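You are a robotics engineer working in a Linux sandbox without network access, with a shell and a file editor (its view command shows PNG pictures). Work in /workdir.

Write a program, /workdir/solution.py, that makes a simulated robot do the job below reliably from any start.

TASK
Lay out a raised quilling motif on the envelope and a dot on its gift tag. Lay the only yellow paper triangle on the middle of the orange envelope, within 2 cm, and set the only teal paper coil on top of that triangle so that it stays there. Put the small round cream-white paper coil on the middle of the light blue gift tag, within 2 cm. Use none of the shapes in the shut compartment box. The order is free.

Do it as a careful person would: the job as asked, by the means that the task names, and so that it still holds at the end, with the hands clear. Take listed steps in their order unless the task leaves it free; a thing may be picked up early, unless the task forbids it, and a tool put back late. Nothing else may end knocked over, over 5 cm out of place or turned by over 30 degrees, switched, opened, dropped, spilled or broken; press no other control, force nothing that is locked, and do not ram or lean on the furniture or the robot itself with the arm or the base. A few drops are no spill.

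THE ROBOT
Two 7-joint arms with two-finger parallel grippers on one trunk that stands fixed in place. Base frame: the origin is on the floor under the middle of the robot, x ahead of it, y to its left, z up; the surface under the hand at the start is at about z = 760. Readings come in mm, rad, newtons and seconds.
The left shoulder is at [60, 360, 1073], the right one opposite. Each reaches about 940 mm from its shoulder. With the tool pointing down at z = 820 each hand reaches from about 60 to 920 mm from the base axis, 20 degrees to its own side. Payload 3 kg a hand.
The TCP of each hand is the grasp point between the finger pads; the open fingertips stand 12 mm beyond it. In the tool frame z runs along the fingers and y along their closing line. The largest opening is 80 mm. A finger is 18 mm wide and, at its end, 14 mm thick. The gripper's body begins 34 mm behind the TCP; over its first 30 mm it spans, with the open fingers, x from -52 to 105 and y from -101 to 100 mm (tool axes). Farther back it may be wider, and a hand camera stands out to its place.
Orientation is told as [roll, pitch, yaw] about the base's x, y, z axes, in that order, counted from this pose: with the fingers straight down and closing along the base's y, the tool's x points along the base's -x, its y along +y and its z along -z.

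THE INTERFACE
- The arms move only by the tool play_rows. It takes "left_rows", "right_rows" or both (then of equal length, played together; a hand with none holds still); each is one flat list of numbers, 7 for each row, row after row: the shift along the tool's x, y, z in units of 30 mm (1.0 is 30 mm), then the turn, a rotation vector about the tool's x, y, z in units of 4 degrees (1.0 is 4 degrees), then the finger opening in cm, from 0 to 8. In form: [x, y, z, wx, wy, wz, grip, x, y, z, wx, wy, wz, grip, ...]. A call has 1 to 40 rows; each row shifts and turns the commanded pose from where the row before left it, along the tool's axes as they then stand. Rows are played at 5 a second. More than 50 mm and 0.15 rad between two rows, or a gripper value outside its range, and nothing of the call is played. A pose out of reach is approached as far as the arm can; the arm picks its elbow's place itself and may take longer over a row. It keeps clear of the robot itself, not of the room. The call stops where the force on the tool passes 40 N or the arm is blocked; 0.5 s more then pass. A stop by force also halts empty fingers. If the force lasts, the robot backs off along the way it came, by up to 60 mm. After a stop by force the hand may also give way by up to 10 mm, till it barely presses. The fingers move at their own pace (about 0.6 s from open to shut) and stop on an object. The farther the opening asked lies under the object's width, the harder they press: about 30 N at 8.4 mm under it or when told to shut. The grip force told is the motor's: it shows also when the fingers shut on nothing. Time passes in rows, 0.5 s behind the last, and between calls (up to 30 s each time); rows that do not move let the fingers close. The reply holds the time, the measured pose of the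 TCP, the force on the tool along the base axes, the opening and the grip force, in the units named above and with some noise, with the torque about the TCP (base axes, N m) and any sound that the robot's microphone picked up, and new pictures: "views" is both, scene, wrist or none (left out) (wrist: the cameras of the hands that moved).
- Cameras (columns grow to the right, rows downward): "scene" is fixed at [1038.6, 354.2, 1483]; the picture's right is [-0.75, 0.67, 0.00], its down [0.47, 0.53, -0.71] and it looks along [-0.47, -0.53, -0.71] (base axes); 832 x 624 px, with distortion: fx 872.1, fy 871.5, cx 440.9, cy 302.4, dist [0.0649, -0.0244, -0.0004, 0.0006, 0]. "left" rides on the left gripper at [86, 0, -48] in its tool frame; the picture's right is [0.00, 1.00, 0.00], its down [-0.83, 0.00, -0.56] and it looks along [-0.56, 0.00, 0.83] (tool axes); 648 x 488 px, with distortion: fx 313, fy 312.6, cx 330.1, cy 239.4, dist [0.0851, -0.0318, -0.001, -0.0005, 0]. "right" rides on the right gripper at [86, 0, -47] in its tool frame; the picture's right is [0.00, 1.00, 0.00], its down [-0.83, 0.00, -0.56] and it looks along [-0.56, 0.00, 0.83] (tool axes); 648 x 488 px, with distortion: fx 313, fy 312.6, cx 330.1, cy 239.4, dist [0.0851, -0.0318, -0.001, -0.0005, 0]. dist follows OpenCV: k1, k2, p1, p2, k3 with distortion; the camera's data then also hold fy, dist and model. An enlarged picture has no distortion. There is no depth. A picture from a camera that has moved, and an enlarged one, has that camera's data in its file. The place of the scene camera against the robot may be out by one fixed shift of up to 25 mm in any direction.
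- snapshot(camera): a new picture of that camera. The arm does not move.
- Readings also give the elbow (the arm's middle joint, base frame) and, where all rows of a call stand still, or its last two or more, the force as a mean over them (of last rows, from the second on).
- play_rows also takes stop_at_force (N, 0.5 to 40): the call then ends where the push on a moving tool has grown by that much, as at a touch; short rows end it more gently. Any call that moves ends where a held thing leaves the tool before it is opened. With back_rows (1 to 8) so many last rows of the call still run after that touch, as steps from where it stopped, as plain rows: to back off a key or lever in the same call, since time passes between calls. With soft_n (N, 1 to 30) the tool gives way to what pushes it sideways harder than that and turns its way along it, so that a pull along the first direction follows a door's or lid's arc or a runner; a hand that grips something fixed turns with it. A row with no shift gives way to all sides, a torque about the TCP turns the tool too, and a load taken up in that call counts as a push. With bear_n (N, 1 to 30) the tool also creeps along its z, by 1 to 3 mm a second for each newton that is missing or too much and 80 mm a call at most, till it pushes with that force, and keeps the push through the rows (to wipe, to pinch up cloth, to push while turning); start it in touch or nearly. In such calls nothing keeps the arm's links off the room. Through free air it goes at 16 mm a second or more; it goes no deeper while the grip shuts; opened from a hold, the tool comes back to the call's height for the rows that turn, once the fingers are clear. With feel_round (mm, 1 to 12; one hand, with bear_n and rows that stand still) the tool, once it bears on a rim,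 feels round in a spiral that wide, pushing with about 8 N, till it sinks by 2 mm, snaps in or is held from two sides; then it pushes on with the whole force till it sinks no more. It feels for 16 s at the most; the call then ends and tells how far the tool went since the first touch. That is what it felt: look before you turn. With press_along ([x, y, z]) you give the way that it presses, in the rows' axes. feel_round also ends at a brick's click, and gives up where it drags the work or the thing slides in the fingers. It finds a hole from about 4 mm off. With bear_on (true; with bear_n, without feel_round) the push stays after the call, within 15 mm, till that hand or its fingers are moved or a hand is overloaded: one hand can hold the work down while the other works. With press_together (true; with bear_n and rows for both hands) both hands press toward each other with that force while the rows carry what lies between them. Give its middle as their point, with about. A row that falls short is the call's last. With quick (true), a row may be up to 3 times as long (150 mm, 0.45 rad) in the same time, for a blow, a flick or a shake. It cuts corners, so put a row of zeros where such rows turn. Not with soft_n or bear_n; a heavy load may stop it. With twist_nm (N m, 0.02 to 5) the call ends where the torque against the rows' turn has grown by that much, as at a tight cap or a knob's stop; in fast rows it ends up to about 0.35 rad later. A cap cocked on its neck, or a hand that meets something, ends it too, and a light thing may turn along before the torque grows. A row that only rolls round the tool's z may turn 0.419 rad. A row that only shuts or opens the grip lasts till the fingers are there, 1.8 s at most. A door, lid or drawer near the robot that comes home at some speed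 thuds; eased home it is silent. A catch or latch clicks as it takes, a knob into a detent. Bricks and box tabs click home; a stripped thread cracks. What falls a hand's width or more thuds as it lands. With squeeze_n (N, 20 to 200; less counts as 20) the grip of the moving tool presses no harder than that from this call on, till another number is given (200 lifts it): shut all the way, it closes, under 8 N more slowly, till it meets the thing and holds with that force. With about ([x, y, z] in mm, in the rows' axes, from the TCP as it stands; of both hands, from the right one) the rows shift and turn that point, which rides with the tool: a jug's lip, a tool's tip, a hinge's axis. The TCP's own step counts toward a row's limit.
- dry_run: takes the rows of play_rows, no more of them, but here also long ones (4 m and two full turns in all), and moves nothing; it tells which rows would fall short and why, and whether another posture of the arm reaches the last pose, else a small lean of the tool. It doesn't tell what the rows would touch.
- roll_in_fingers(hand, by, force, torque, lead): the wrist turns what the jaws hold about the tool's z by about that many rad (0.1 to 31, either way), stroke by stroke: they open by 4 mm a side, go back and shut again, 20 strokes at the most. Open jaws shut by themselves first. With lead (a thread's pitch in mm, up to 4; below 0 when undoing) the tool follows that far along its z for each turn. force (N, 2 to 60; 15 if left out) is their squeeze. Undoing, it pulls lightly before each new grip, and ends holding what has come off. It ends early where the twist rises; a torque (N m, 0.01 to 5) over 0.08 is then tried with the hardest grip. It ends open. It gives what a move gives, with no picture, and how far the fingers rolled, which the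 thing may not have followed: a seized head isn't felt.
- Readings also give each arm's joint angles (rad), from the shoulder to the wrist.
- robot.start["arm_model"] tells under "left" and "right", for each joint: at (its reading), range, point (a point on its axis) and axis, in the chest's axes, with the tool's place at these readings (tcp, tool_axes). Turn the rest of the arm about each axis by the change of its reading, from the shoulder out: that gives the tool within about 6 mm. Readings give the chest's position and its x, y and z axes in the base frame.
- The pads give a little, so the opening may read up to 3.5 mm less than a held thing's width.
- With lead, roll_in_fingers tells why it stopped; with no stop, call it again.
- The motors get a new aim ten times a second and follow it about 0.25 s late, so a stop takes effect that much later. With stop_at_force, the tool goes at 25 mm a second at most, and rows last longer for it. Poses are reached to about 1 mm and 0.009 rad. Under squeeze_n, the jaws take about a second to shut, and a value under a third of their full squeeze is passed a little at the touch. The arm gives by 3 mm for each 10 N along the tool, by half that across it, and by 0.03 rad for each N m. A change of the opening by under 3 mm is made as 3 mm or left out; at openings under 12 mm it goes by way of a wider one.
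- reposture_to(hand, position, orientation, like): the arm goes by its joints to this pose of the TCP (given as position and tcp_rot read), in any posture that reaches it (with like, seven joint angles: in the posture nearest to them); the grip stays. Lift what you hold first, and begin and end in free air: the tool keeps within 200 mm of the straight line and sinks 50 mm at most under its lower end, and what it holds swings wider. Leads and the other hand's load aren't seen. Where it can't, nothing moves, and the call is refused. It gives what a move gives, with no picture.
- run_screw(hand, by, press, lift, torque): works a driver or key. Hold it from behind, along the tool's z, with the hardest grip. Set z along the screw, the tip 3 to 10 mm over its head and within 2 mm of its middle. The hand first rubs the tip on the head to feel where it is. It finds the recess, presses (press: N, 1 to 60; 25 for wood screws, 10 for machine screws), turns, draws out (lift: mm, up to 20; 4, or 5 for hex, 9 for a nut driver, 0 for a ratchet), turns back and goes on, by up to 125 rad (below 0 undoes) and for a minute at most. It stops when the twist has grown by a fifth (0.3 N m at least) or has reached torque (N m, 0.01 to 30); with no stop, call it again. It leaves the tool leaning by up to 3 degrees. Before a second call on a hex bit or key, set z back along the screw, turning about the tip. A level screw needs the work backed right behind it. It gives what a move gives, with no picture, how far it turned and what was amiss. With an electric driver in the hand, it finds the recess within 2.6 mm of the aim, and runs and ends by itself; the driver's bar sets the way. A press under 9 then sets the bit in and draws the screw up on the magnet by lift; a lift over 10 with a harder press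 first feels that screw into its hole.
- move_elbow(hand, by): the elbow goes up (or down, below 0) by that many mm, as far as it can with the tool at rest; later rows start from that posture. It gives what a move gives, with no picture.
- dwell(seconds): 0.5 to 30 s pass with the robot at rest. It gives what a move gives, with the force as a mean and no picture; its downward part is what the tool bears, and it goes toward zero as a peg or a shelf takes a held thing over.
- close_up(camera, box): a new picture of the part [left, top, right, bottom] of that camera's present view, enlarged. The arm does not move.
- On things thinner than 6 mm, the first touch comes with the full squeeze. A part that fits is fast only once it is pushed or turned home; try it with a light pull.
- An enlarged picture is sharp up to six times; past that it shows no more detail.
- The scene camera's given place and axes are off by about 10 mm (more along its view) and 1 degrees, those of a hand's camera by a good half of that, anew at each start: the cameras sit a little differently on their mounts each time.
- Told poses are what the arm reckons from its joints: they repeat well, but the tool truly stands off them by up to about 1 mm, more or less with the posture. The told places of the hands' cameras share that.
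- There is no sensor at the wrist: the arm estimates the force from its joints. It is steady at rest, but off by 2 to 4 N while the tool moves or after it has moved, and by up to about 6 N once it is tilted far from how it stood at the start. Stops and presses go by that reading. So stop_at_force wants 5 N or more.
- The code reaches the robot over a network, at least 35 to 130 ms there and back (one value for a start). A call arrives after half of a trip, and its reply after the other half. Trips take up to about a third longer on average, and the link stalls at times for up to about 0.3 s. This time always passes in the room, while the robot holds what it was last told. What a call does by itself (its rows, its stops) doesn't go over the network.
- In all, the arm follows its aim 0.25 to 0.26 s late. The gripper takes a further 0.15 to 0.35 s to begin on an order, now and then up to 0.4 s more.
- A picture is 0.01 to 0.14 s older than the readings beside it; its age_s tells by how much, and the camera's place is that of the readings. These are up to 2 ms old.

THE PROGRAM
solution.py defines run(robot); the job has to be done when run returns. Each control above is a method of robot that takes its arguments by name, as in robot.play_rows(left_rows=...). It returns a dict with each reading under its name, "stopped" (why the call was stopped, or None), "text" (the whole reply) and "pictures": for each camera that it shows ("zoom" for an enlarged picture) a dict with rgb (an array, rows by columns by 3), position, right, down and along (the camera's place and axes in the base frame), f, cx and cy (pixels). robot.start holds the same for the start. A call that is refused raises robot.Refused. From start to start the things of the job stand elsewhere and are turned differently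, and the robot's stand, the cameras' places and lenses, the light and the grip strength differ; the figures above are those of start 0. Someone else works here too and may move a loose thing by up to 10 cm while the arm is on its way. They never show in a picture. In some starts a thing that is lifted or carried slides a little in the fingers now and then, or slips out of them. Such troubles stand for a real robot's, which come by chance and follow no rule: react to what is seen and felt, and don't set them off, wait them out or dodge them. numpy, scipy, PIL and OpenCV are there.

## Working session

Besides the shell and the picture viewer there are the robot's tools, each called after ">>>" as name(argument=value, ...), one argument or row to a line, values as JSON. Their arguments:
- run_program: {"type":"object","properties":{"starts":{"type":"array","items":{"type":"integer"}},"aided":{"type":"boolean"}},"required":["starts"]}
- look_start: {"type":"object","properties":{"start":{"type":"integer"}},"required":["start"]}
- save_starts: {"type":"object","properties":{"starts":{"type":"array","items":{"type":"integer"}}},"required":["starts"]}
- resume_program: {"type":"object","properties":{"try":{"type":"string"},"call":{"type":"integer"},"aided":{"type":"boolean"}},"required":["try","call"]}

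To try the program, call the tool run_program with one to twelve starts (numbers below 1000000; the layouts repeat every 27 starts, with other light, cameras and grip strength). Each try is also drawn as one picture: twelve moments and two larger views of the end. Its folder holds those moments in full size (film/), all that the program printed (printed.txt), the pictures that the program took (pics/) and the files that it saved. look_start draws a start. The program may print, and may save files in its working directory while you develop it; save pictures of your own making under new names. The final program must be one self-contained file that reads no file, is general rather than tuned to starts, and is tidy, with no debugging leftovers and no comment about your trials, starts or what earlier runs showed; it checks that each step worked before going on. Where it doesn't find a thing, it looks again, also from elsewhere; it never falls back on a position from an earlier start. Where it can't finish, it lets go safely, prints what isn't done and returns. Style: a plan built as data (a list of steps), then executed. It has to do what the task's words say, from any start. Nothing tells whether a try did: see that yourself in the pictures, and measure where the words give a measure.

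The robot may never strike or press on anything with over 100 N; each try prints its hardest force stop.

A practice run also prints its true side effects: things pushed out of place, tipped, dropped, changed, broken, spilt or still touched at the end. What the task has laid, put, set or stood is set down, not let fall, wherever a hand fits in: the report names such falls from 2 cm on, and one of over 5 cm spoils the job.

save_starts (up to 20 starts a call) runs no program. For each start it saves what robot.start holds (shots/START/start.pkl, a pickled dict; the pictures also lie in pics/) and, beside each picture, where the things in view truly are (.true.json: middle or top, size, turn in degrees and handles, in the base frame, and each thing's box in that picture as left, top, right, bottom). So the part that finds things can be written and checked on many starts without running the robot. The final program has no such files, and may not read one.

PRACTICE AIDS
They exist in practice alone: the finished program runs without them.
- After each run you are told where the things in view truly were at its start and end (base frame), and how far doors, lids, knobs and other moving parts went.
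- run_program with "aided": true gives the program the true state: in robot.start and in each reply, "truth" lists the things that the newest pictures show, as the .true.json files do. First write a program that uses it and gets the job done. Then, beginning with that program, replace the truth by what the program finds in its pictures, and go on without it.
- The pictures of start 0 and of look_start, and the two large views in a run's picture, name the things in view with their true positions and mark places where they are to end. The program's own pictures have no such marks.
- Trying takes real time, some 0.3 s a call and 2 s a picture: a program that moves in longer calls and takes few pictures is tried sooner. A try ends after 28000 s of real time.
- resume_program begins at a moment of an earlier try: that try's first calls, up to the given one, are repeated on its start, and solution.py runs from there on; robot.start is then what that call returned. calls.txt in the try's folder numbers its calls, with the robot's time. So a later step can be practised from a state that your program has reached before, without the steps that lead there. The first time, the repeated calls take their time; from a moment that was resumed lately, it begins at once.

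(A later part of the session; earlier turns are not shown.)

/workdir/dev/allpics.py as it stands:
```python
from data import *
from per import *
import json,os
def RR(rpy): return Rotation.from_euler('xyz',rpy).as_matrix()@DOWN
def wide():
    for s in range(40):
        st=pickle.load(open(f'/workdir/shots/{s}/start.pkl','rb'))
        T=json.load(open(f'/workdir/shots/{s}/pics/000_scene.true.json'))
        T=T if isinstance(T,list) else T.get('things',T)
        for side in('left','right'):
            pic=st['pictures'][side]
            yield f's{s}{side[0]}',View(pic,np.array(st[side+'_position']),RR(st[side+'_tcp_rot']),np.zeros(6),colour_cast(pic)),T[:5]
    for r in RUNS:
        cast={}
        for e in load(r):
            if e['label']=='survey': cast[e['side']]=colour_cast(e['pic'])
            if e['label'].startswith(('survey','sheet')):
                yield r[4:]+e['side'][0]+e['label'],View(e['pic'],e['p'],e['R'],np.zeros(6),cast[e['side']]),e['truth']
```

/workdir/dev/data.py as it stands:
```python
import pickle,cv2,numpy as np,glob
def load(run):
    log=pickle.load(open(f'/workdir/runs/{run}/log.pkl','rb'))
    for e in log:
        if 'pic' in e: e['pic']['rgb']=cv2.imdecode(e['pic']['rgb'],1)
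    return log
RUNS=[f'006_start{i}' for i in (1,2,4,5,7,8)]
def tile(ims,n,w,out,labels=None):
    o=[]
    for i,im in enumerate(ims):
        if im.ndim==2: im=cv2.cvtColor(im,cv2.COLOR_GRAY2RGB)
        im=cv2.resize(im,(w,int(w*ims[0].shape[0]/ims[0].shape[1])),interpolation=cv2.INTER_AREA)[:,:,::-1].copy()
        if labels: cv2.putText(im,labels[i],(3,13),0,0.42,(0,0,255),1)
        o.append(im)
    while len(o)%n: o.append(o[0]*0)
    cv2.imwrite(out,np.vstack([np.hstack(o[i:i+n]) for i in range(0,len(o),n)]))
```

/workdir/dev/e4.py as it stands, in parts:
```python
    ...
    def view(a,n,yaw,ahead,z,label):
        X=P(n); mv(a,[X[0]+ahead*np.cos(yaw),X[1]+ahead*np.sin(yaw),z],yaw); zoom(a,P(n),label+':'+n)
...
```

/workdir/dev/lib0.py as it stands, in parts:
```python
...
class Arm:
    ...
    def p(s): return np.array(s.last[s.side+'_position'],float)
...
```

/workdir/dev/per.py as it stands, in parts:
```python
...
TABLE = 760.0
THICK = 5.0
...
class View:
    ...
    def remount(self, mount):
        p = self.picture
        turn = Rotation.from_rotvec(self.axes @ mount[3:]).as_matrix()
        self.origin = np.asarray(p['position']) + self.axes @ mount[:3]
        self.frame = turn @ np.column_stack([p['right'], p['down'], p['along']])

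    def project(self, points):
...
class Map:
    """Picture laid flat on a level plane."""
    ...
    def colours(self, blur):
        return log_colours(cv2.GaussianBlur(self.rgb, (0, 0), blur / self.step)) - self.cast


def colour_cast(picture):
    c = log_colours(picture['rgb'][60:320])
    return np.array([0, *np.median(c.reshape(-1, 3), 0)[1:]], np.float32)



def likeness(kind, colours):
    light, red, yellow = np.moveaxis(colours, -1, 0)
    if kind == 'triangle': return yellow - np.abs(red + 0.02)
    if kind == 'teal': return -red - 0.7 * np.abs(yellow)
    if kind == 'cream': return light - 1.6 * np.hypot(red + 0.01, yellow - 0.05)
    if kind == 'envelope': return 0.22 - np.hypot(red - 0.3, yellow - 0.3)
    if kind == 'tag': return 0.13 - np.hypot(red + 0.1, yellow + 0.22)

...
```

```bash
cd /workdir/dev; cat >> per.py <<'E'


def ring_centre(view, kind, guess, z, radius, half=16):
    flat = Map(view, guess, half, 0.1, z, fingers=True)
    light = flat.colours(0.09)[..., 0]
    grad = cv2.Sobel(light, cv2.CV_32F, 0, 1) + 1j * cv2.Sobel(light, cv2.CV_32F, 1, 0)
    grad = grad / 8 / flat.step * flat.seen
    size = np.abs(grad)
    weight = size / (size + 0.15)
    doubled = grad ** 2 / (size ** 2 + 1e-9) * weight
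    n = int(radius / flat.step) + 2
    arm = (np.mgrid[-n:n + 1, -n:n + 1] * flat.step).astype(np.float32)
    arm = arm[0] + 1j * arm[1]
    disc = ((np.abs(arm) > 0.7) & (np.abs(arm) < radius)).astype(np.float32)
    kernel = disc * arm ** 2 / (np.abs(arm) ** 2 + 1e-9) / disc.sum()
    score = (cv2.filter2D(doubled.real.astype(np.float32), -1, kernel.real.astype(np.float32))
             + cv2.filter2D(doubled.imag.astype(np.float32), -1, kernel.imag.astype(np.float32)))
    best = np.unravel_index(np.argmax(score), score.shape)
    d = np.linalg.norm(flat.xy - flat.xy[best], axis=-1)
    col = flat.colours(0.3)
    return flat.xy[best], score[best], score[d > 2].max(), np.median(col[d < radius], 0) - [np.median(col[(d > 7) & (d < 11) & flat.seen][:, 0]), 0, 0], flat
E
cat > v4.py <<'E'
from allpics import *
np.set_printoptions(precision=2,suppress=True,linewidth=200)
IDX={'tri':0,'teal':2,'cream':3}
ims=[];labs=[]
for r in RUNS:
    cast={};seen=set()
    for e in load(r):
        if e['label']=='survey': cast[e['side']]=colour_cast(e['pic'])
        if ':' not in e['label']: continue
        lab,k=e['label'].split(':')
        if k in('teal','cream') and lab in('top','cal','check','hover'):
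            if lab!='cal' and e['label'] in seen: continue
            seen.add(e['label'])
            v=View(e['pic'],e['p'],e['R'],np.zeros(6),cast[e['side']]); c=np.array(e['truth'][IDX[k]]['centre']); z=e['truth'][IDX[k]]['foot_top_z'][1]
            xy,s,s2,col,flat=ring_centre(v,k,c,z,4 if k=='teal' else 3.5)
            print(r[4:],e['label'],xy-c[:2],round(s,2),round(s2,2),col)
            im=flat.rgb.astype(np.uint8).copy(); p=((xy-flat.xy[0,0])/flat.step).round().astype(int); cv2.circle(im,(int(p[1]),int(p[0])),40 if k=='teal' else 35,(255,0,0),1)
            im=cv2.copyMakeBorder(im,80,80,80,80,0)[p[0]:p[0]+160,p[1]:p[1]+160]
            ims.append(im); labs.append(r[9:]+e['label']+' %.2f'%s)
tile(ims,9,200,'t1.png',labs)
E
python3 v4.py
```

```text
start1 top:teal [2.7 1.2] 0.78 0.29 [-0.32 -0.79  0.05]
start1 hover:teal [-2.3 -3. ] 0.75 0.17 [-0.23 -0.74  0.03]
start1 check:teal [0.7 1.6] 0.73 0.28 [-0.37 -0.84  0.09]
start1 cal:cream [-2.3  4.1] 0.74 0.16 [ 0.38 -0.01  0.09]
start1 cal:cream [-4.8 -1.8] 0.72 0.18 [ 0.39 -0.01  0.11]
start1 cal:cream [-4.5  2.1] 0.69 0.21 [ 0.31 -0.    0.02]
start1 top:cream [-4.8  1.9] 0.71 0.23 [ 0.38 -0.01  0.1 ]
start1 hover:cream [3.  2.7] 0.62 0.16 [ 0.31 -0.02  0.14]
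start1 check:cream [0.  2.7] 0.71 0.19 [-0.05 -0.    0.02]
start2 top:teal [-4.6 -1.9] 0.79 0.3 [-0.33 -0.79  0.06]
start2 hover:teal [-6.2 -1.8] 0.76 0.16 [-0.39 -0.89  0.08]
start2 check:teal [-5.6 -2.2] 0.76 0.23 [-0.36 -0.84  0.09]
start2 cal:cream [-7.2  3.1] 0.67 0.2 [ 0.38 -0.01  0.1 ]
start2 cal:cream [-2.7 -6. ] 0.67 0.2 [ 0.38 -0.01  0.1 ]
start2 cal:cream [-5.9 -1.8] 0.62 0.23 [ 0.37 -0.01  0.08]
start2 top:cream [-6.5 -2.6] 0.68 0.23 [ 0.36 -0.01  0.1 ]
start2 hover:cream [-1.  -1.8] 0.46 0.21 [ 0.5  -0.02  0.16]
start2 check:cream [-2.9 -1.7] 0.66 0.16 [ 0.   -0.01  0.09]
start4 top:teal [ 0.8 -0.7] 0.78 0.36 [-0.35 -0.82  0.07]
start4 hover:teal [ 1.6 -0.9] 0.76 0.18 [-0.32 -0.93  0.12]
start4 check:teal [ 1.6 -1.8] 0.77 0.27 [-0.39 -0.84  0.09]
start4 cal:cream [-2.5 -0.8] 0.68 0.2 [ 0.29 -0.01  0.11]
start4 cal:cream [ 2.  -3.3] 0.68 0.17 [ 0.3  -0.01  0.11]
start4 cal:cream [-0.1 -2.7] 0.65 0.21 [ 0.31 -0.01  0.1 ]
start4 top:cream [-0.9 -3.2] 0.69 0.22 [ 0.29 -0.01  0.11]
start4 hover:cream [ 4.6 -3.3] 0.49 0.17 [ 0.44 -0.02  0.16]
start4 check:cream [ 2.7 -3.5] 0.68 0.12 [ 0.02 -0.01  0.1 ]
start5 top:teal [0.  0.5] 0.79 0.33 [-0.28 -0.74  0.06]
start5 hover:teal [-5.   0.7] 0.74 0.14 [-0.34 -0.89  0.12]
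start5 cal:cream [3.1 0. ] 0.68 0.17 [ 0.47 -0.02  0.11]
start5 cal:cream [-1.5  2. ] 0.66 0.14 [ 0.46 -0.02  0.12]
start5 cal:cream [1.9 1. ] 0.65 0.23 [ 0.39 -0.02  0.05]
start5 top:cream [1.5 2.1] 0.66 0.2 [ 0.46 -0.02  0.12]
start5 hover:cream [4.9 2. ] 0.54 0.18 [ 0.4  -0.02  0.14]
start5 check:cream [3.4 1.4] 0.69 0.16 [-0.03 -0.02  0.08]
start7 top:teal [-0.8  1.8] 0.76 0.29 [-0.37 -0.83  0.08]
start7 hover:teal [-2.1  2.1] 0.74 0.2 [-0.32 -0.86  0.09]
start7 check:teal [-1.   2.2] 0.74 0.23 [-0.41 -0.93  0.11]
start7 cal:cream [-0.3 -6.8] 0.7 0.17 [ 0.41 -0.03  0.12]
start7 cal:cream [5.  0.1] 0.68 0.18 [ 0.41 -0.03  0.13]
start7 cal:cream [ 3.3 -4.3] 0.7 0.2 [ 0.39 -0.03  0.11]
start7 top:cream [ 4.  -4.6] 0.7 0.2 [ 0.39 -0.03  0.12]
start7 hover:cream [ 1.3 -4.6] 0.32 0.16 [ 0.53 -0.03  0.15]
start7 check:cream [ 2.6 -4.4] 0.74 0.22 [-0.06  0.02  0.09]
start8 top:teal [3.2 1.8] 0.79 0.29 [-0.35 -0.81  0.07]
start8 hover:teal [4.2 1.5] 0.77 0.22 [-0.26 -0.84  0.06]
start8 check:teal [4.2 1.2] 0.78 0.29 [-0.37 -0.87  0.1 ]
start8 cal:cream [ 0.3 -2.1] 0.67 0.19 [ 0.32 -0.02  0.14]
start8 cal:cream [3.2 0.7] 0.68 0.2 [ 0.35 -0.02  0.14]
start8 cal:cream [ 2.  -0.4] 0.69 0.22 [ 0.33 -0.02  0.13]
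start8 top:cream [ 2.3 -1.1] 0.68 0.21 [ 0.32 -0.02  0.13]
start8 hover:cream [ 4.1 -1.1] 0.49 0.19 [ 0.49 -0.02  0.18]
start8 check:cream [ 3.7 -1.9] 0.72 0.16 [-0.05 -0.02  0.11]
```

View /workdir/dev/t1.png

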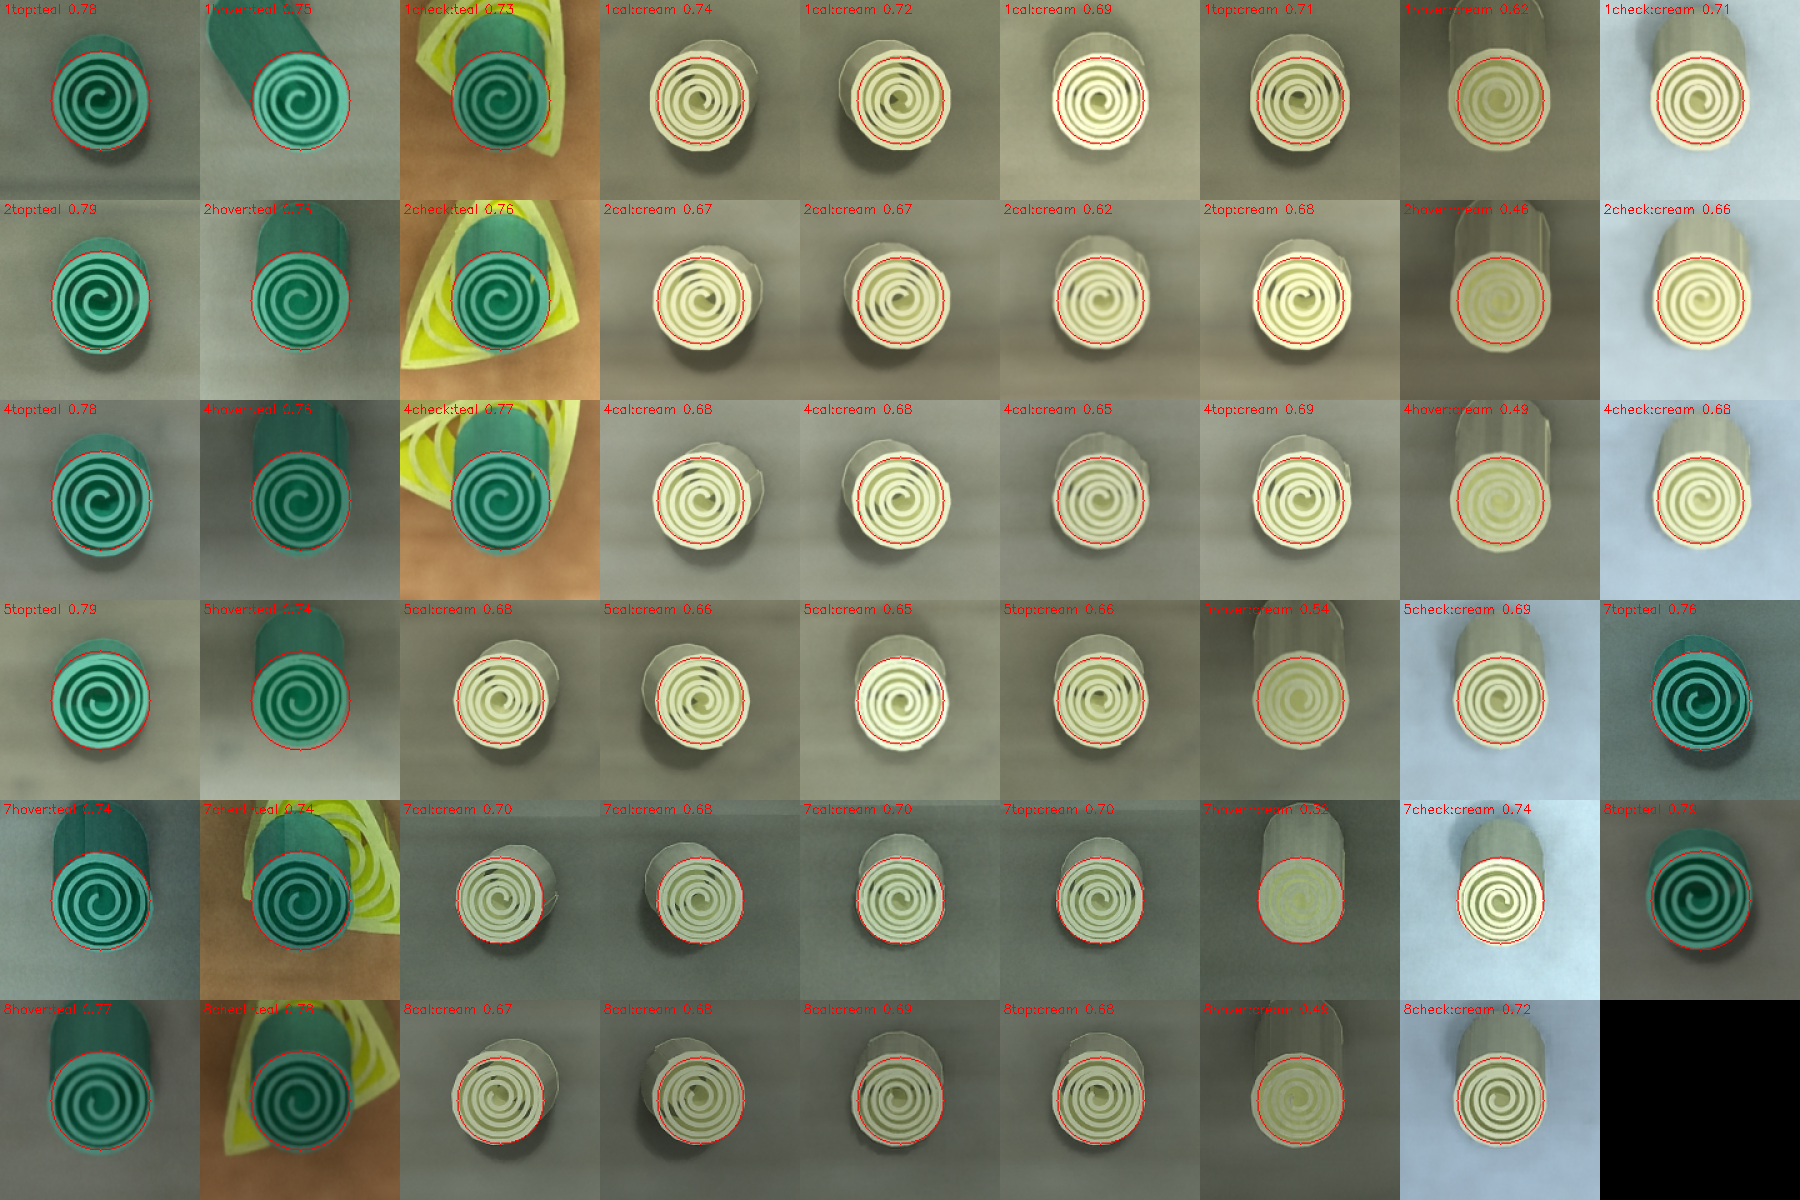

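```bash
cd /workdir/dev; cat >> per.py <<'E'


def outline(flat, kind, level, blur, close=0.0):
    """Convex outline (mm) of the largest patch of that colour."""
    mask = ((likeness(kind, flat.colours(blur)) > level) & flat.seen).astype(np.uint8)
    mask = cv2.morphologyEx(mask, cv2.MORPH_OPEN, np.ones((3, 3), np.uint8))
    n = 2 * int(close / flat.step / 2) + 1
    count, labels, stats, _ = cv2.connectedComponentsWithStats(cv2.dilate(mask, np.ones((n, n), np.uint8)))
    if count < 2: return None
    patch = (labels == 1 + np.argmax(stats[1:, cv2.CC_STAT_AREA])) & (mask > 0)
    return cv2.convexHull(flat.xy[patch].astype(np.float32))[:, 0]


def footprint(view, kind, guess, floor, level, half=24):
    hulls = [outline(Map(view, guess, half, 0.15, z, fingers=True), kind, level, 0.25, 1.5) for z in (floor, floor + THICK)]
    if any(h is None for h in hulls): return None
    area, shape = cv2.intersectConvexConvex(*[h - np.float32(guess[:2]) for h in hulls])
    return None if area < 1 else shape[:, 0] + guess[:2]
E
cat > v5.py <<'E'
from allpics import *
np.set_printoptions(precision=2,suppress=True,linewidth=200)
ims=[];labs=[]
for r in RUNS:
    cast={};seen=set()
    for e in load(r):
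        if e['label']=='survey': cast[e['side']]=colour_cast(e['pic'])
        if e['label'] in('top:tri','hover:tri','check:tri','check:teal','carry:teal','cal:tri','down:teal'):
            if e['label'] in seen: continue
            seen.add(e['label'])
            v=View(e['pic'],e['p'],e['R'],np.zeros(6),cast[e['side']]); c=np.array(e['truth'][0]['centre']); z=e['truth'][0]['foot_top_z'][0]
            f=footprint(v,'triangle',c,z,0.2)
            flat=Map(v,c,18,0.15,z+5,True); im=flat.rgb.astype(np.uint8).copy()
            if f is not None:
                m=cv2.moments((f-c[:2]).astype(np.float32)); cen=np.array([m['m10'],m['m01']])/m['m00']
                A=np.radians(np.arange(180)); w=np.ptp(f@np.array([np.cos(A),np.sin(A)]),axis=0)
                ta,tri=cv2.minEnclosingTriangle((f-c[:2]).astype(np.float32)[:,None])
                print(r[4:],e['label'],cen,round(m['m00']),round(m['m00']/ta,2),w.min().round(1),w.max().round(1),tri[:,0].mean(0)-cen)
                cv2.polylines(im,[((f-flat.xy[0,0])/flat.step)[:,::-1].round().astype(np.int32)],True,(255,0,0),1)
            ims.append(im); labs.append(r[9:]+e['label'])
tile(ims,7,241,'t1.png',labs)
E
python3 v5.py
```

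```text
start1 cal:tri [ 3.66 -2.49] 146 0.86 12.6 18.3 [-0.13  0.05]
start1 top:tri [ 3.84 -1.55] 145 0.86 12.6 18.3 [-0.18  0.03]
start1 hover:tri [0.43 0.32] 137 0.87 12.2 17.9 [-0.11  0.21]
start1 check:tri [2.09 1.31] 141 0.87 12.5 18.2 [0.2  0.14]
start1 carry:teal [0.61 0.9 ] 165 0.82 13.3 18.9 [-0.01  0.1 ]
start1 down:teal [-5.25  0.43] 42 0.71 5.4 10.5 [-0.64  0.35]
start1 check:teal [2.25 1.23] 140 0.89 12.5 18.2 [-0.15  0.17]
start2 cal:tri [-5.47  1.27] 152 0.87 12.7 18.8 [ 0.05 -0.2 ]
start2 top:tri [-5.43 -1.03] 153 0.86 12.7 18.9 [0.04 0.05]
start2 hover:tri [-4.83 -1.54] 235 0.83 16.8 21.7 [-0.38 -0.36]
start2 check:tri [-5.2  -1.36] 146 0.87 12.0 18.8 [ 0.03 -0.03]
start2 carry:teal [-6.08 -1.17] 172 0.85 13.3 19.5 [-0.25 -0.03]
start2 down:teal [-13.35  -0.16] 8 0.64 1.4 7.5 [-0.12 -0.95]
start2 check:teal [-6.39 -1.  ] 146 0.87 12.6 18.7 [-0.13 -0.2 ]
start4 cal:tri [0.02 1.02] 167 0.87 13.5 19.6 [-0.06 -0.01]
start4 top:tri [0.65 1.06] 168 0.87 13.4 19.6 [-0.08  0.04]
start4 hover:tri [ 3.25 -0.04] 153 0.79 12.2 18.7 [-0.63  0.49]
start4 check:tri [0.86 0.84] 158 0.88 13.1 19.4 [ 0.07 -0.06]
start4 carry:teal [1.55 1.06] 192 0.84 14.4 19.9 [-0.23 -0.1 ]
start4 down:teal [-2.16  3.03] 47 0.84 4.9 14.2 [-0.06  0.06]
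start4 check:teal [0.61 0.41] 147 0.79 11.4 19.5 [ 0.52 -0.1 ]
start5 cal:tri [-0.26  1.23] 138 0.87 12.0 18.0 [-0.02 -0.16]
start5 top:tri [-0.52  1.61] 140 0.87 12.2 18.0 [0.05 0.01]
start5 hover:tri [-4.8   4.04] 132 0.88 11.9 17.6 [ 0.05 -0.04]
start5 check:tri [-3.5   2.38] 134 0.87 12.0 18.0 [-0.03 -0.06]
start5 carry:teal [-5.31  2.56] 154 0.83 12.5 18.1 [-0.39  0.07]Traceback (most recent call last):
  File "/workdir/dev/v5.py", line 17, in <module>
    ta,tri=cv2.minEnclosingTriangle((f-c[:2]).astype(np.float32)[:,None])
           ~~~~~~~~~~~~~~~~~~~~~~~~^^^^^^^^^^^^^^^^^^^^^^^^^^^^^^^^^^^^^^
cv2.error: OpenCV(4.12.0) /io/opencv/modules/imgproc/src/min_enclosing_triangle.cpp:1411: error: (-215:Assertion failed) areEqualPoints(p, q) == false in function 'lineEquationDeterminedByPoints'
```

View /workdir/dev/t1.png

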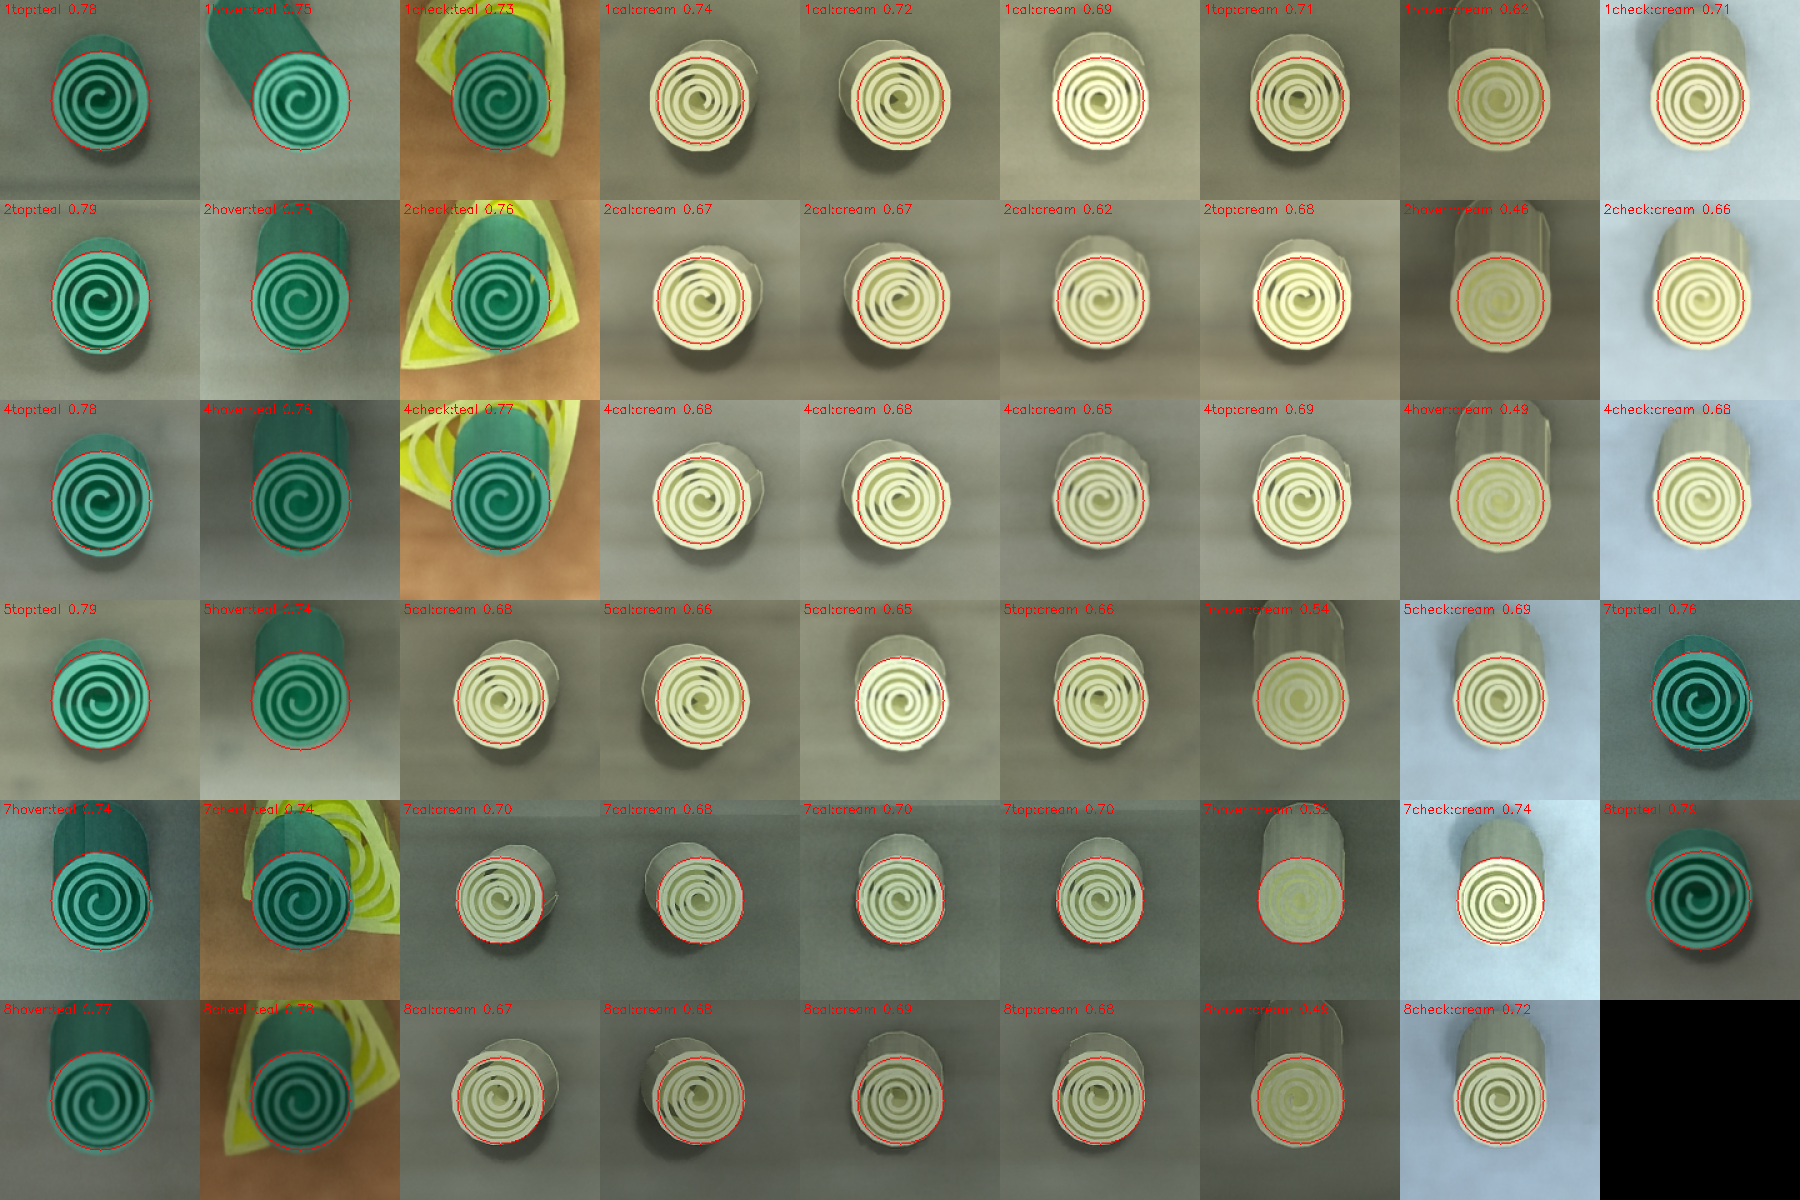

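```bash
cd /workdir/dev; python3 - <<'E'
s=open('per.py').read()
s=s[:s.index('def outline')]+'''def patch(flat, kind, level, blur, gap):
    """Mask of the convex hull of the largest patch of that colour."""
    mask = ((likeness(kind, flat.colours(blur)) > level) & flat.seen).astype(np.uint8)
    mask = cv2.morphologyEx(mask, cv2.MORPH_OPEN, np.ones((3, 3), np.uint8))
    n = 2 * int(gap / flat.step / 2) + 1
    count, labels, stats, _ = cv2.connectedComponentsWithStats(cv2.dilate(mask, np.ones((n, n), np.uint8)))
    hull = np.zeros_like(mask)
    if count > 1:
        mask &= labels == 1 + np.argmax(stats[1:, cv2.CC_STAT_AREA])
        cv2.fillConvexPoly(hull, cv2.convexHull(cv2.findNonZero(mask)), 1)
    return hull > 0


def footprint(view, kind, guess, floor, level, half=24):
    foot, top = (Map(view, guess, half, 0.15, z, fingers=True) for z in (floor, floor + THICK))
    return top.xy[patch(foot, kind, level, 0.25, 1.5) & patch(top, kind, level, 0.25, 1.5)]
'''
open('per.py','w').write(s)
E
cat > v5.py <<'E'
from allpics import *
import sys
np.set_printoptions(precision=2,suppress=True,linewidth=200)
ims=[];labs=[]
for r in RUNS:
    cast={};seen=set();out=[]
    for e in load(r):
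        if e['label']=='survey': cast[e['side']]=colour_cast(e['pic'])
        if e['label'] in('top:tri','hover:tri','check:tri','check:teal','carry:teal','held:teal','down:teal'):
            if e['label'] in seen: continue
            seen.add(e['label'])
            k='teal' if e['label'] in('held:teal','down:teal') else 'triangle'; t=e['truth'][2 if k=='teal' else 0]
            v=View(e['pic'],e['p'],e['R'],np.zeros(6),cast[e['side']]); c=np.array(t['centre']); z=t['foot_top_z'][0]
            f=footprint(v,k,c,z,0.25)
            flat=Map(v,c,24,0.15,z+5,True); im=flat.rgb.astype(np.uint8).copy()
            if len(f):
                cen=f.mean(0)-c[:2]
                A=np.radians(np.arange(180)); w=np.ptp(f@np.array([np.cos(A),np.sin(A)]),axis=0)
                extra=''
                if k=='teal':
                    q=ring_centre(v,k,c,z+5,4); extra=(q[0]-c[:2],round(float(q[1]),2),round(float(q[2]),2))
                print(r[4:],e['label'],cen,round(len(f)*.15**2),w.min().round(1),w.max().round(1),extra)
                cv2.polylines(im,[cv2.convexHull(((f-flat.xy[0,0])/flat.step)[:,::-1].round().astype(np.int32))],True,(255,0,0),1)
            ims.append(im[40:-40,40:-40]); labs.append(r[9:]+e['label'])
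tile(ims,7,241,'t1.png',labs)
E
python3 v5.py
```

```text
start1 top:tri [ 3.81 -1.53] 144 12.5 18.0 
start1 hover:tri [0.44 0.33] 136 12.0 17.7 
start1 check:tri [2.09 1.32] 141 12.3 17.9 
start1 held:teal [-3.56  1.27] 36 6.5 7.1 (array([-3.8,  1.3]), 0.39, 0.16)
start1 carry:teal [0.66 0.95] 159 12.9 18.3 
start1 down:teal [-3.75  0.51] 33 6.2 6.9 (array([-4.1,  0.4]), 0.26, 0.2)
start1 check:teal [2.24 1.24] 139 12.3 18.1 
start2 top:tri [-5.47 -1.01] 151 12.6 18.6 
start2 hover:tri [-6.94 -0.06] 148 12.5 18.5 
start2 check:tri [-5.21 -1.39] 144 11.7 18.6 
start2 held:teal [-7.33 -2.07] 40 6.6 7.5 (array([-7.4, -1.9]), 0.37, 0.15)
start2 carry:teal [-6.03 -1.16] 166 13.1 18.9 
start2 down:teal [-7.36 -2.87] 39 6.4 7.3 (array([-7.5, -2.6]), 0.35, 0.12)
start2 check:teal [-6.38 -0.99] 145 12.6 18.5 
start4 top:tri [0.65 1.07] 166 13.3 19.5 
start4 hover:tri [ 3.22 -0.01] 153 12.2 18.4 
start4 check:tri [0.86 0.78] 154 13.0 19.2 
start4 held:teal [ 2.38 -0.96] 50 7.0 8.4 (array([ 2.8, -1. ]), 0.33, 0.18)
start4 carry:teal [1.6  1.09] 184 14.0 19.5 
start4 down:teal [ 3.04 -1.5 ] 50 7.2 8.2 (array([ 2.7, -1.5]), 0.33, 0.15)
start4 check:teal [0.58 0.4 ] 145 11.1 19.3 
start5 top:tri [-0.49  1.59] 140 12.1 17.9 
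start5 hover:tri [-4.79  4.03] 131 11.8 17.4 
start5 check:tri [-3.48  2.38] 133 11.8 17.8 
start5 held:teal [-8.48  0.76] 32 5.8 7.1 (array([-8.7,  0.7]), 0.37, 0.15)
start5 carry:teal [-5.26  2.56] 149 12.2 17.7 
start7 top:tri [0.86 1.89] 154 12.8 18.9 
start7 hover:tri [-0.29  1.78] 150 12.6 18.8 
start7 check:tri [1.02 1.78] 153 12.9 19.0 
start7 held:teal [-0.92  2.4 ] 48 7.4 8.4 (array([-0.8,  2.5]), 0.45, 0.16)
start7 carry:teal [0.9 2. ] 171 13.4 19.0 
start7 down:teal [-1.73  1.87] 44 7.0 8.5 (array([-1.9,  1.7]), 0.29, 0.27)
start7 check:teal [0.34 2.37] 149 12.8 18.9 
start8 top:tri [1.1  4.01] 169 13.4 19.8 
start8 hover:tri [2.26 4.55] 165 13.3 19.6 
start8 check:tri [2.83 2.59] 163 13.1 19.6 
start8 held:teal [5.82 1.65] 57 7.8 9.0 (array([6.4, 1.6]), 0.44, 0.17)
start8 carry:teal [3.85 2.5 ] 187 13.6 20.3 
start8 down:teal [6.17 1.27] 54 7.8 8.8 (array([6.7, 1.2]), 0.39, 0.29)
start8 check:teal [3.16 2.6 ] 162 13.1 19.7 
```

View /workdir/dev/t1.png

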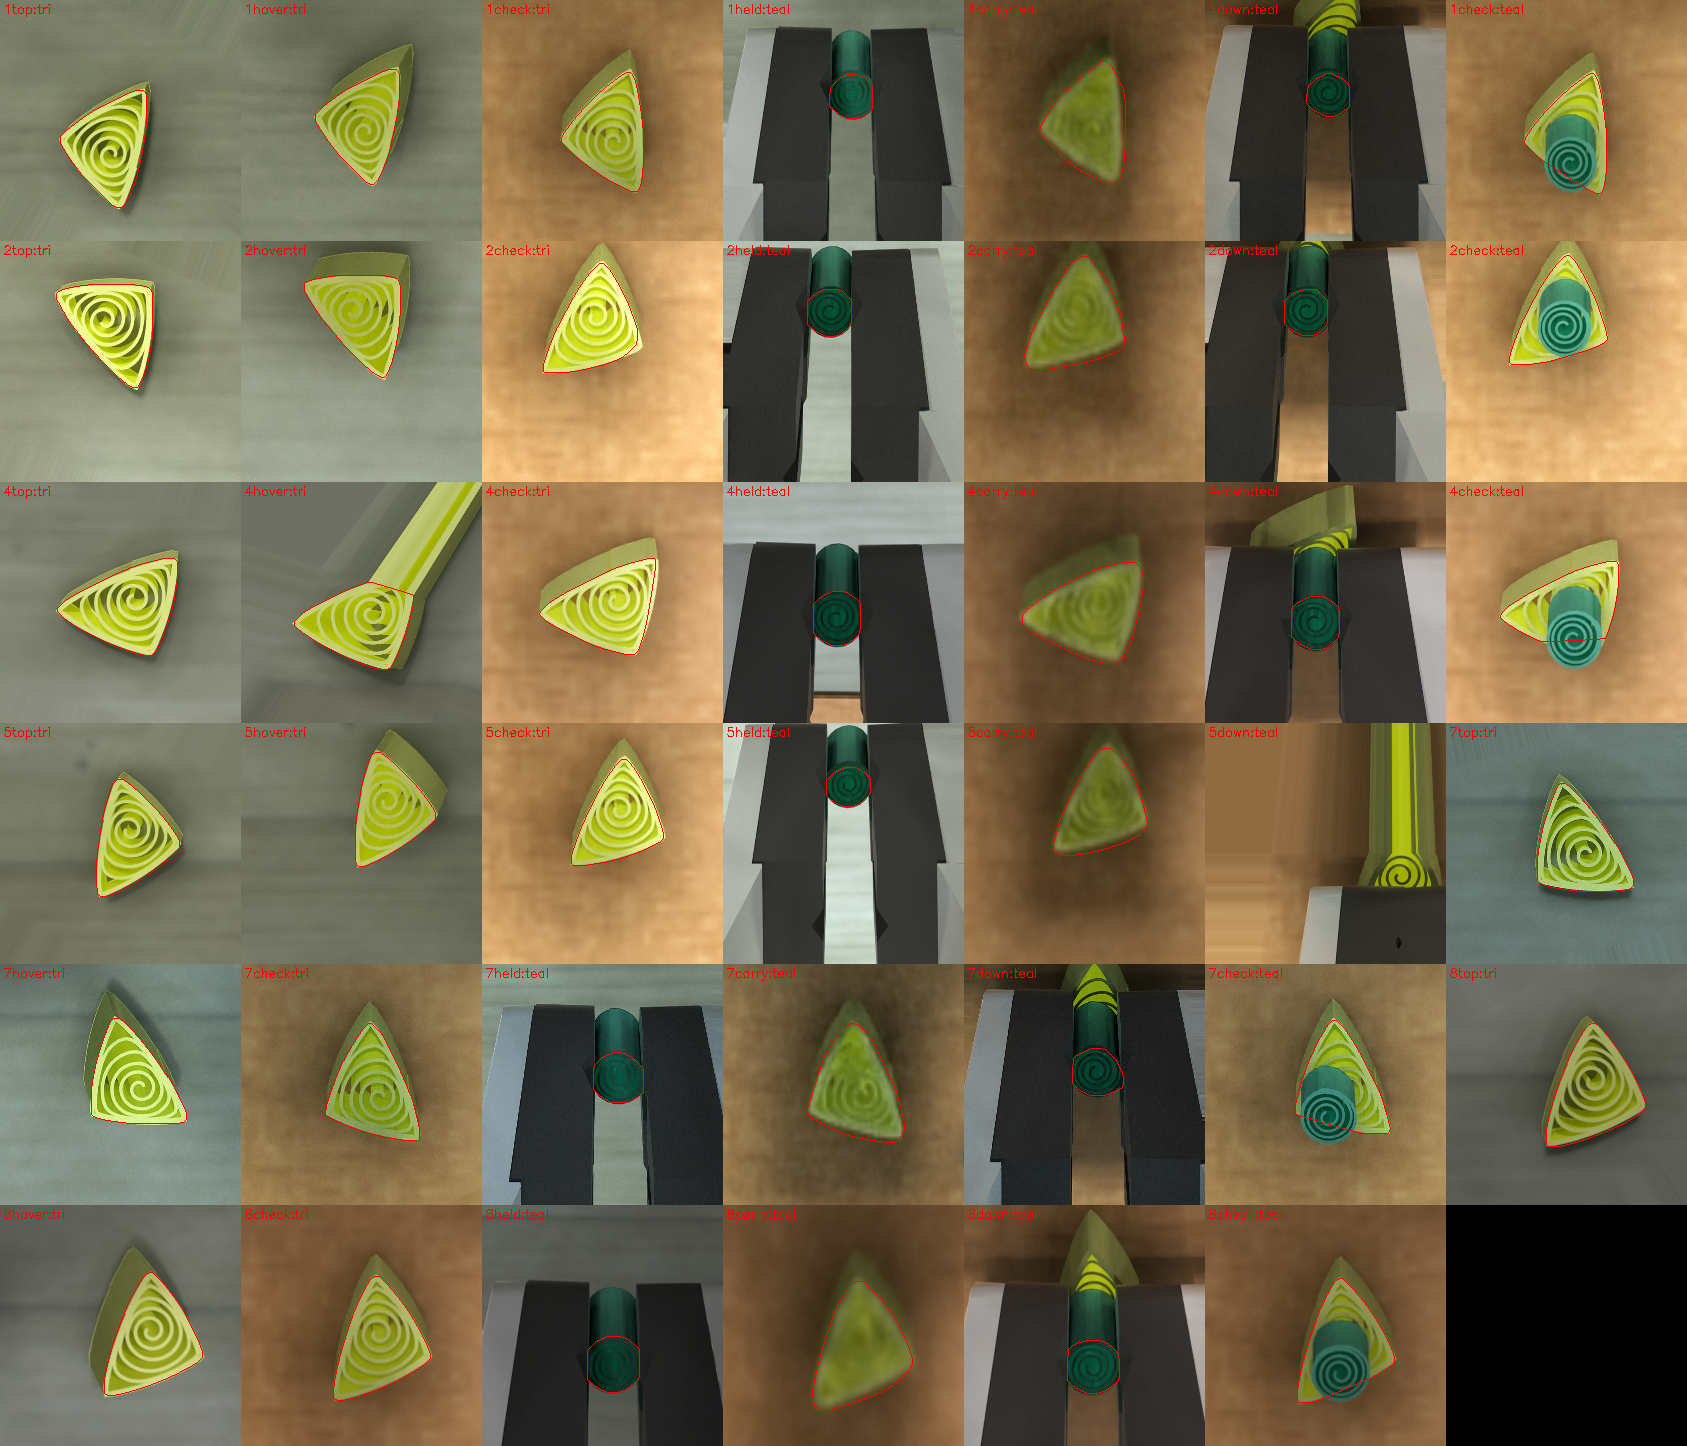

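```bash
cd /workdir/dev; cat >> per.py <<'E'


def sheets(view, kind):
    flat = Map(view, view.tcp, 420, 1.5, TABLE)
    mask = ((likeness(kind, flat.colours(1.2)) > 0) & flat.seen).astype(np.uint8)
    mask = cv2.morphologyEx(mask, cv2.MORPH_OPEN, np.ones((5, 5), np.uint8))
    count, labels, stats, _ = cv2.connectedComponentsWithStats(mask)
    border = ndimage.binary_dilation(~flat.seen, iterations=2)
    out = []
    for i in range(1, count):
        area = stats[i, cv2.CC_STAT_AREA] * flat.step ** 2
        if area < 600: continue
        part = labels == i
        middle, size, _ = cv2.minAreaRect(flat.xy[part].astype(np.float32))
        out.append(dict(xy=np.array(middle), size=np.sort(size), fill=area / np.prod(np.add(size, flat.step)), whole=not (part & border).any(), col=np.median(flat.colours(1.2)[part], 0)))
    return out
E
cat > v6.py <<'E'
from allpics import *
np.set_printoptions(precision=2,suppress=True,linewidth=200)
good={'envelope':[],'tag':[]}
for name,v,T in wide():
    for k,i in(('envelope',1),('tag',4)):
        c=np.array(T[i]['centre']); uv=v.project(c); vis=25<uv[0]<620 and 25<uv[1]<305
        S=sheets(v,k); hit=False
        for s in S:
            e=s['xy']-c[:2]
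            if np.linalg.norm(e)<(90 if i==1 else 50):
                hit=True
                if s['whole']: good[k].append([*e,*s['size'],s['fill'],*s['col'][1:]])
            else: print('false',name,k,s['xy'].round(),s['size'].round(),round(s['fill'],2),s['whole'],s['col'])
        if vis and not hit: print('miss',name,k)
for k in good: print(k,len(good[k]));print(np.percentile(good[k],[0,5,50,95,100],axis=0))
# calibration
for r in RUNS:
    V=[];cast={}
    for e in load(r):
        if e['label']=='survey': cast[e['side']]=colour_cast(e['pic'])
        if e['label'] in('cal:cream','top:cream','hover:cream') and len(V)<5:
            v=View(e['pic'],e['p'],e['R'],np.zeros(6),cast['right']); c=np.array(e['truth'][3]['centre'])
            xy=ring_centre(v,'cream',c,765,4)[0]; V.append((v,v.project([*xy,765])))
    def res(x):
        o=[]
        for v,uv in V:
            v.remount(x[:6]); P=np.array([*x[6:],765]); o+=list((v.project(P)-uv)*np.linalg.norm(P-v.origin)/v.picture['f']/0.15)
        return np.r_[o,x[:3]/6,x[3:6]/0.012]
    s=least_squares(res,np.r_[np.zeros(6),xy],x_scale=[1,1,1,.01,.01,.01,1,1]); cov=np.linalg.inv(s.jac.T@s.jac)
    print(r,s.x[:3],np.degrees(s.x[3:6]),'err',s.x[6:]-c[:2],'sd',np.sqrt(np.diag(cov))[6:],'res',np.abs(s.fun[:-6]).max().round(2)*.15)
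E
python3 v6.py
```

```text
false s7l tag [854. 459.] [51. 58.] 0.75 False [ 4.3  -0.03 -0.15]
false s16l tag [797. 445.] [55. 58.] 0.67 True [ 4.16 -0.02 -0.15]
false s20l envelope [924. 565.] [15. 60.] 0.84 True [4.1  0.23 0.23]
false s20l tag [798. 448.] [45. 45.] 0.56 True [ 4.17 -0.05 -0.2 ]
false s39l tag [747. 493.] [44. 51.] 0.68 True [ 4.16 -0.04 -0.19]
false start1lsurvey2 tag [801. 453.] [44. 45.] 0.57 True [ 4.41 -0.04 -0.19]
false start7lsurvey2 tag [845. 455.] [33. 44.] 0.65 False [ 4.36 -0.05 -0.18]
false start8lsurvey2 tag [807. 456.] [44. 45.] 0.57 True [ 4.21 -0.04 -0.2 ]
envelope 40
[[ -6.4  -11.01  82.04 186.79   0.96   0.14   0.23]
 [ -6.26  -7.18  82.5  187.5    0.96   0.27   0.24]
 [  1.06  -0.85  86.04 194.62   0.97   0.29   0.28]
 [  9.02   6.28  88.5  199.4    0.98   0.31   0.34]
 [ 14.03   8.45  90.   201.     0.98   0.31   0.34]]
tag 52
[[-10.25 -10.8   54.    85.91   0.78  -0.11  -0.22]
 [ -5.27  -6.6   54.18  88.01   0.9   -0.1   -0.22]
 [  1.67  -0.48  57.83  92.97   0.91  -0.09  -0.2 ]
 [  5.89   7.36  59.88  96.12   0.92  -0.07  -0.16]
 [  8.44  10.65  60.25  96.98   0.93   0.    -0.15]]
006_start1 [-6.86 -1.11 10.6 ] [ 0.11 -0.14  0.62] err [-0.65 -0.09] sd [0.14 0.13] res 0.0945
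006_start2 [-8.83  3.52  7.92] [0.25 0.21 0.37] err [-0.36  0.82] sd [0.13 0.13] res 0.2205
006_start4 [-4.53  3.25  7.41] [ 0.19  0.26 -0.09] err [0.95 0.17] sd [0.14 0.14] res 0.1365
006_start5 [-0.71 -4.25  4.32] [-0.53  0.36 -0.36] err [-0.11 -1.06] sd [0.14 0.14] res 0.11699999999999999
006_start7 [ 6.91  4.26 -3.83] [ 0.12 -0.3   0.13] err [-0.93 -0.82] sd [0.14 0.14] res 0.324
006_start8 [1.3  2.97 3.09] [ 0.42 -0.21  0.33] err [0.2  0.56] sd [0.14 0.14] res 0.1335
```

```bash
cd /workdir; python3 - <<'E'
import pickle,numpy as np
np.set_printoptions(precision=2,suppress=True,linewidth=200)
S=[pickle.load(open(f'shots/{s}/start.pkl','rb')) for s in range(40)]
for k in('left_position','right_position','left_tcp_rot','right_tcp_rot','left_gripper_width'):
    a=np.array([s[k] for s in S]); print(k,a.min(0),a.max(0))
print(S[0].keys())
E
sed -n 1,22p runs/008_start7/printed.txt | cut -c1-230; grep -h -o "[A-Za-z][a-z' ]*\(tool\|asked\|force\)[a-z' ]*" runs/008*/printed.txt | sort | uniq -c
```

```text
left_position [406.3  58.8 943. ] [ 675.   318.5 1049. ]
right_position [ 447.6 -431.1  941.8] [ 658.4 -134.8 1048.9]
left_tcp_rot [ 0. -0. -0.] [0. 0. 0.]
right_tcp_rot [-0. -0. -0.] [0. 0. 0.]
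left_gripper_width 79.9 80.2
dict_keys(['stopped', 'text', 't', 'left_position', 'left_tcp_rot', 'left_ft_force', 'left_ft_torque', 'left_gripper_width', 'left_gripper_force', 'left_joint angles', 'left_elbow', 'right_position', 'right_tcp_rot', 'right_ft_force', 'right_ft_torque', 'right_gripper_width', 'right_gripper_force', 'right_joint angles', 'right_elbow', 'chest position', 'chest axes', 'pictures', 'arm_model'])
SLIP cream w 6.7 7.5 4.0 hand [ 548. -193.  807.] obj [ 521. -199.  762.] dist 27.0 tilt 0
ok cream 6.8 6.1 rel [ -0.   0. -11.] 0
ok teal 4.6 0.0 rel [ 14. 134. -12.] 0
ok tri 15.6 4.2 rel [  0.  -0. -11.] 0
```

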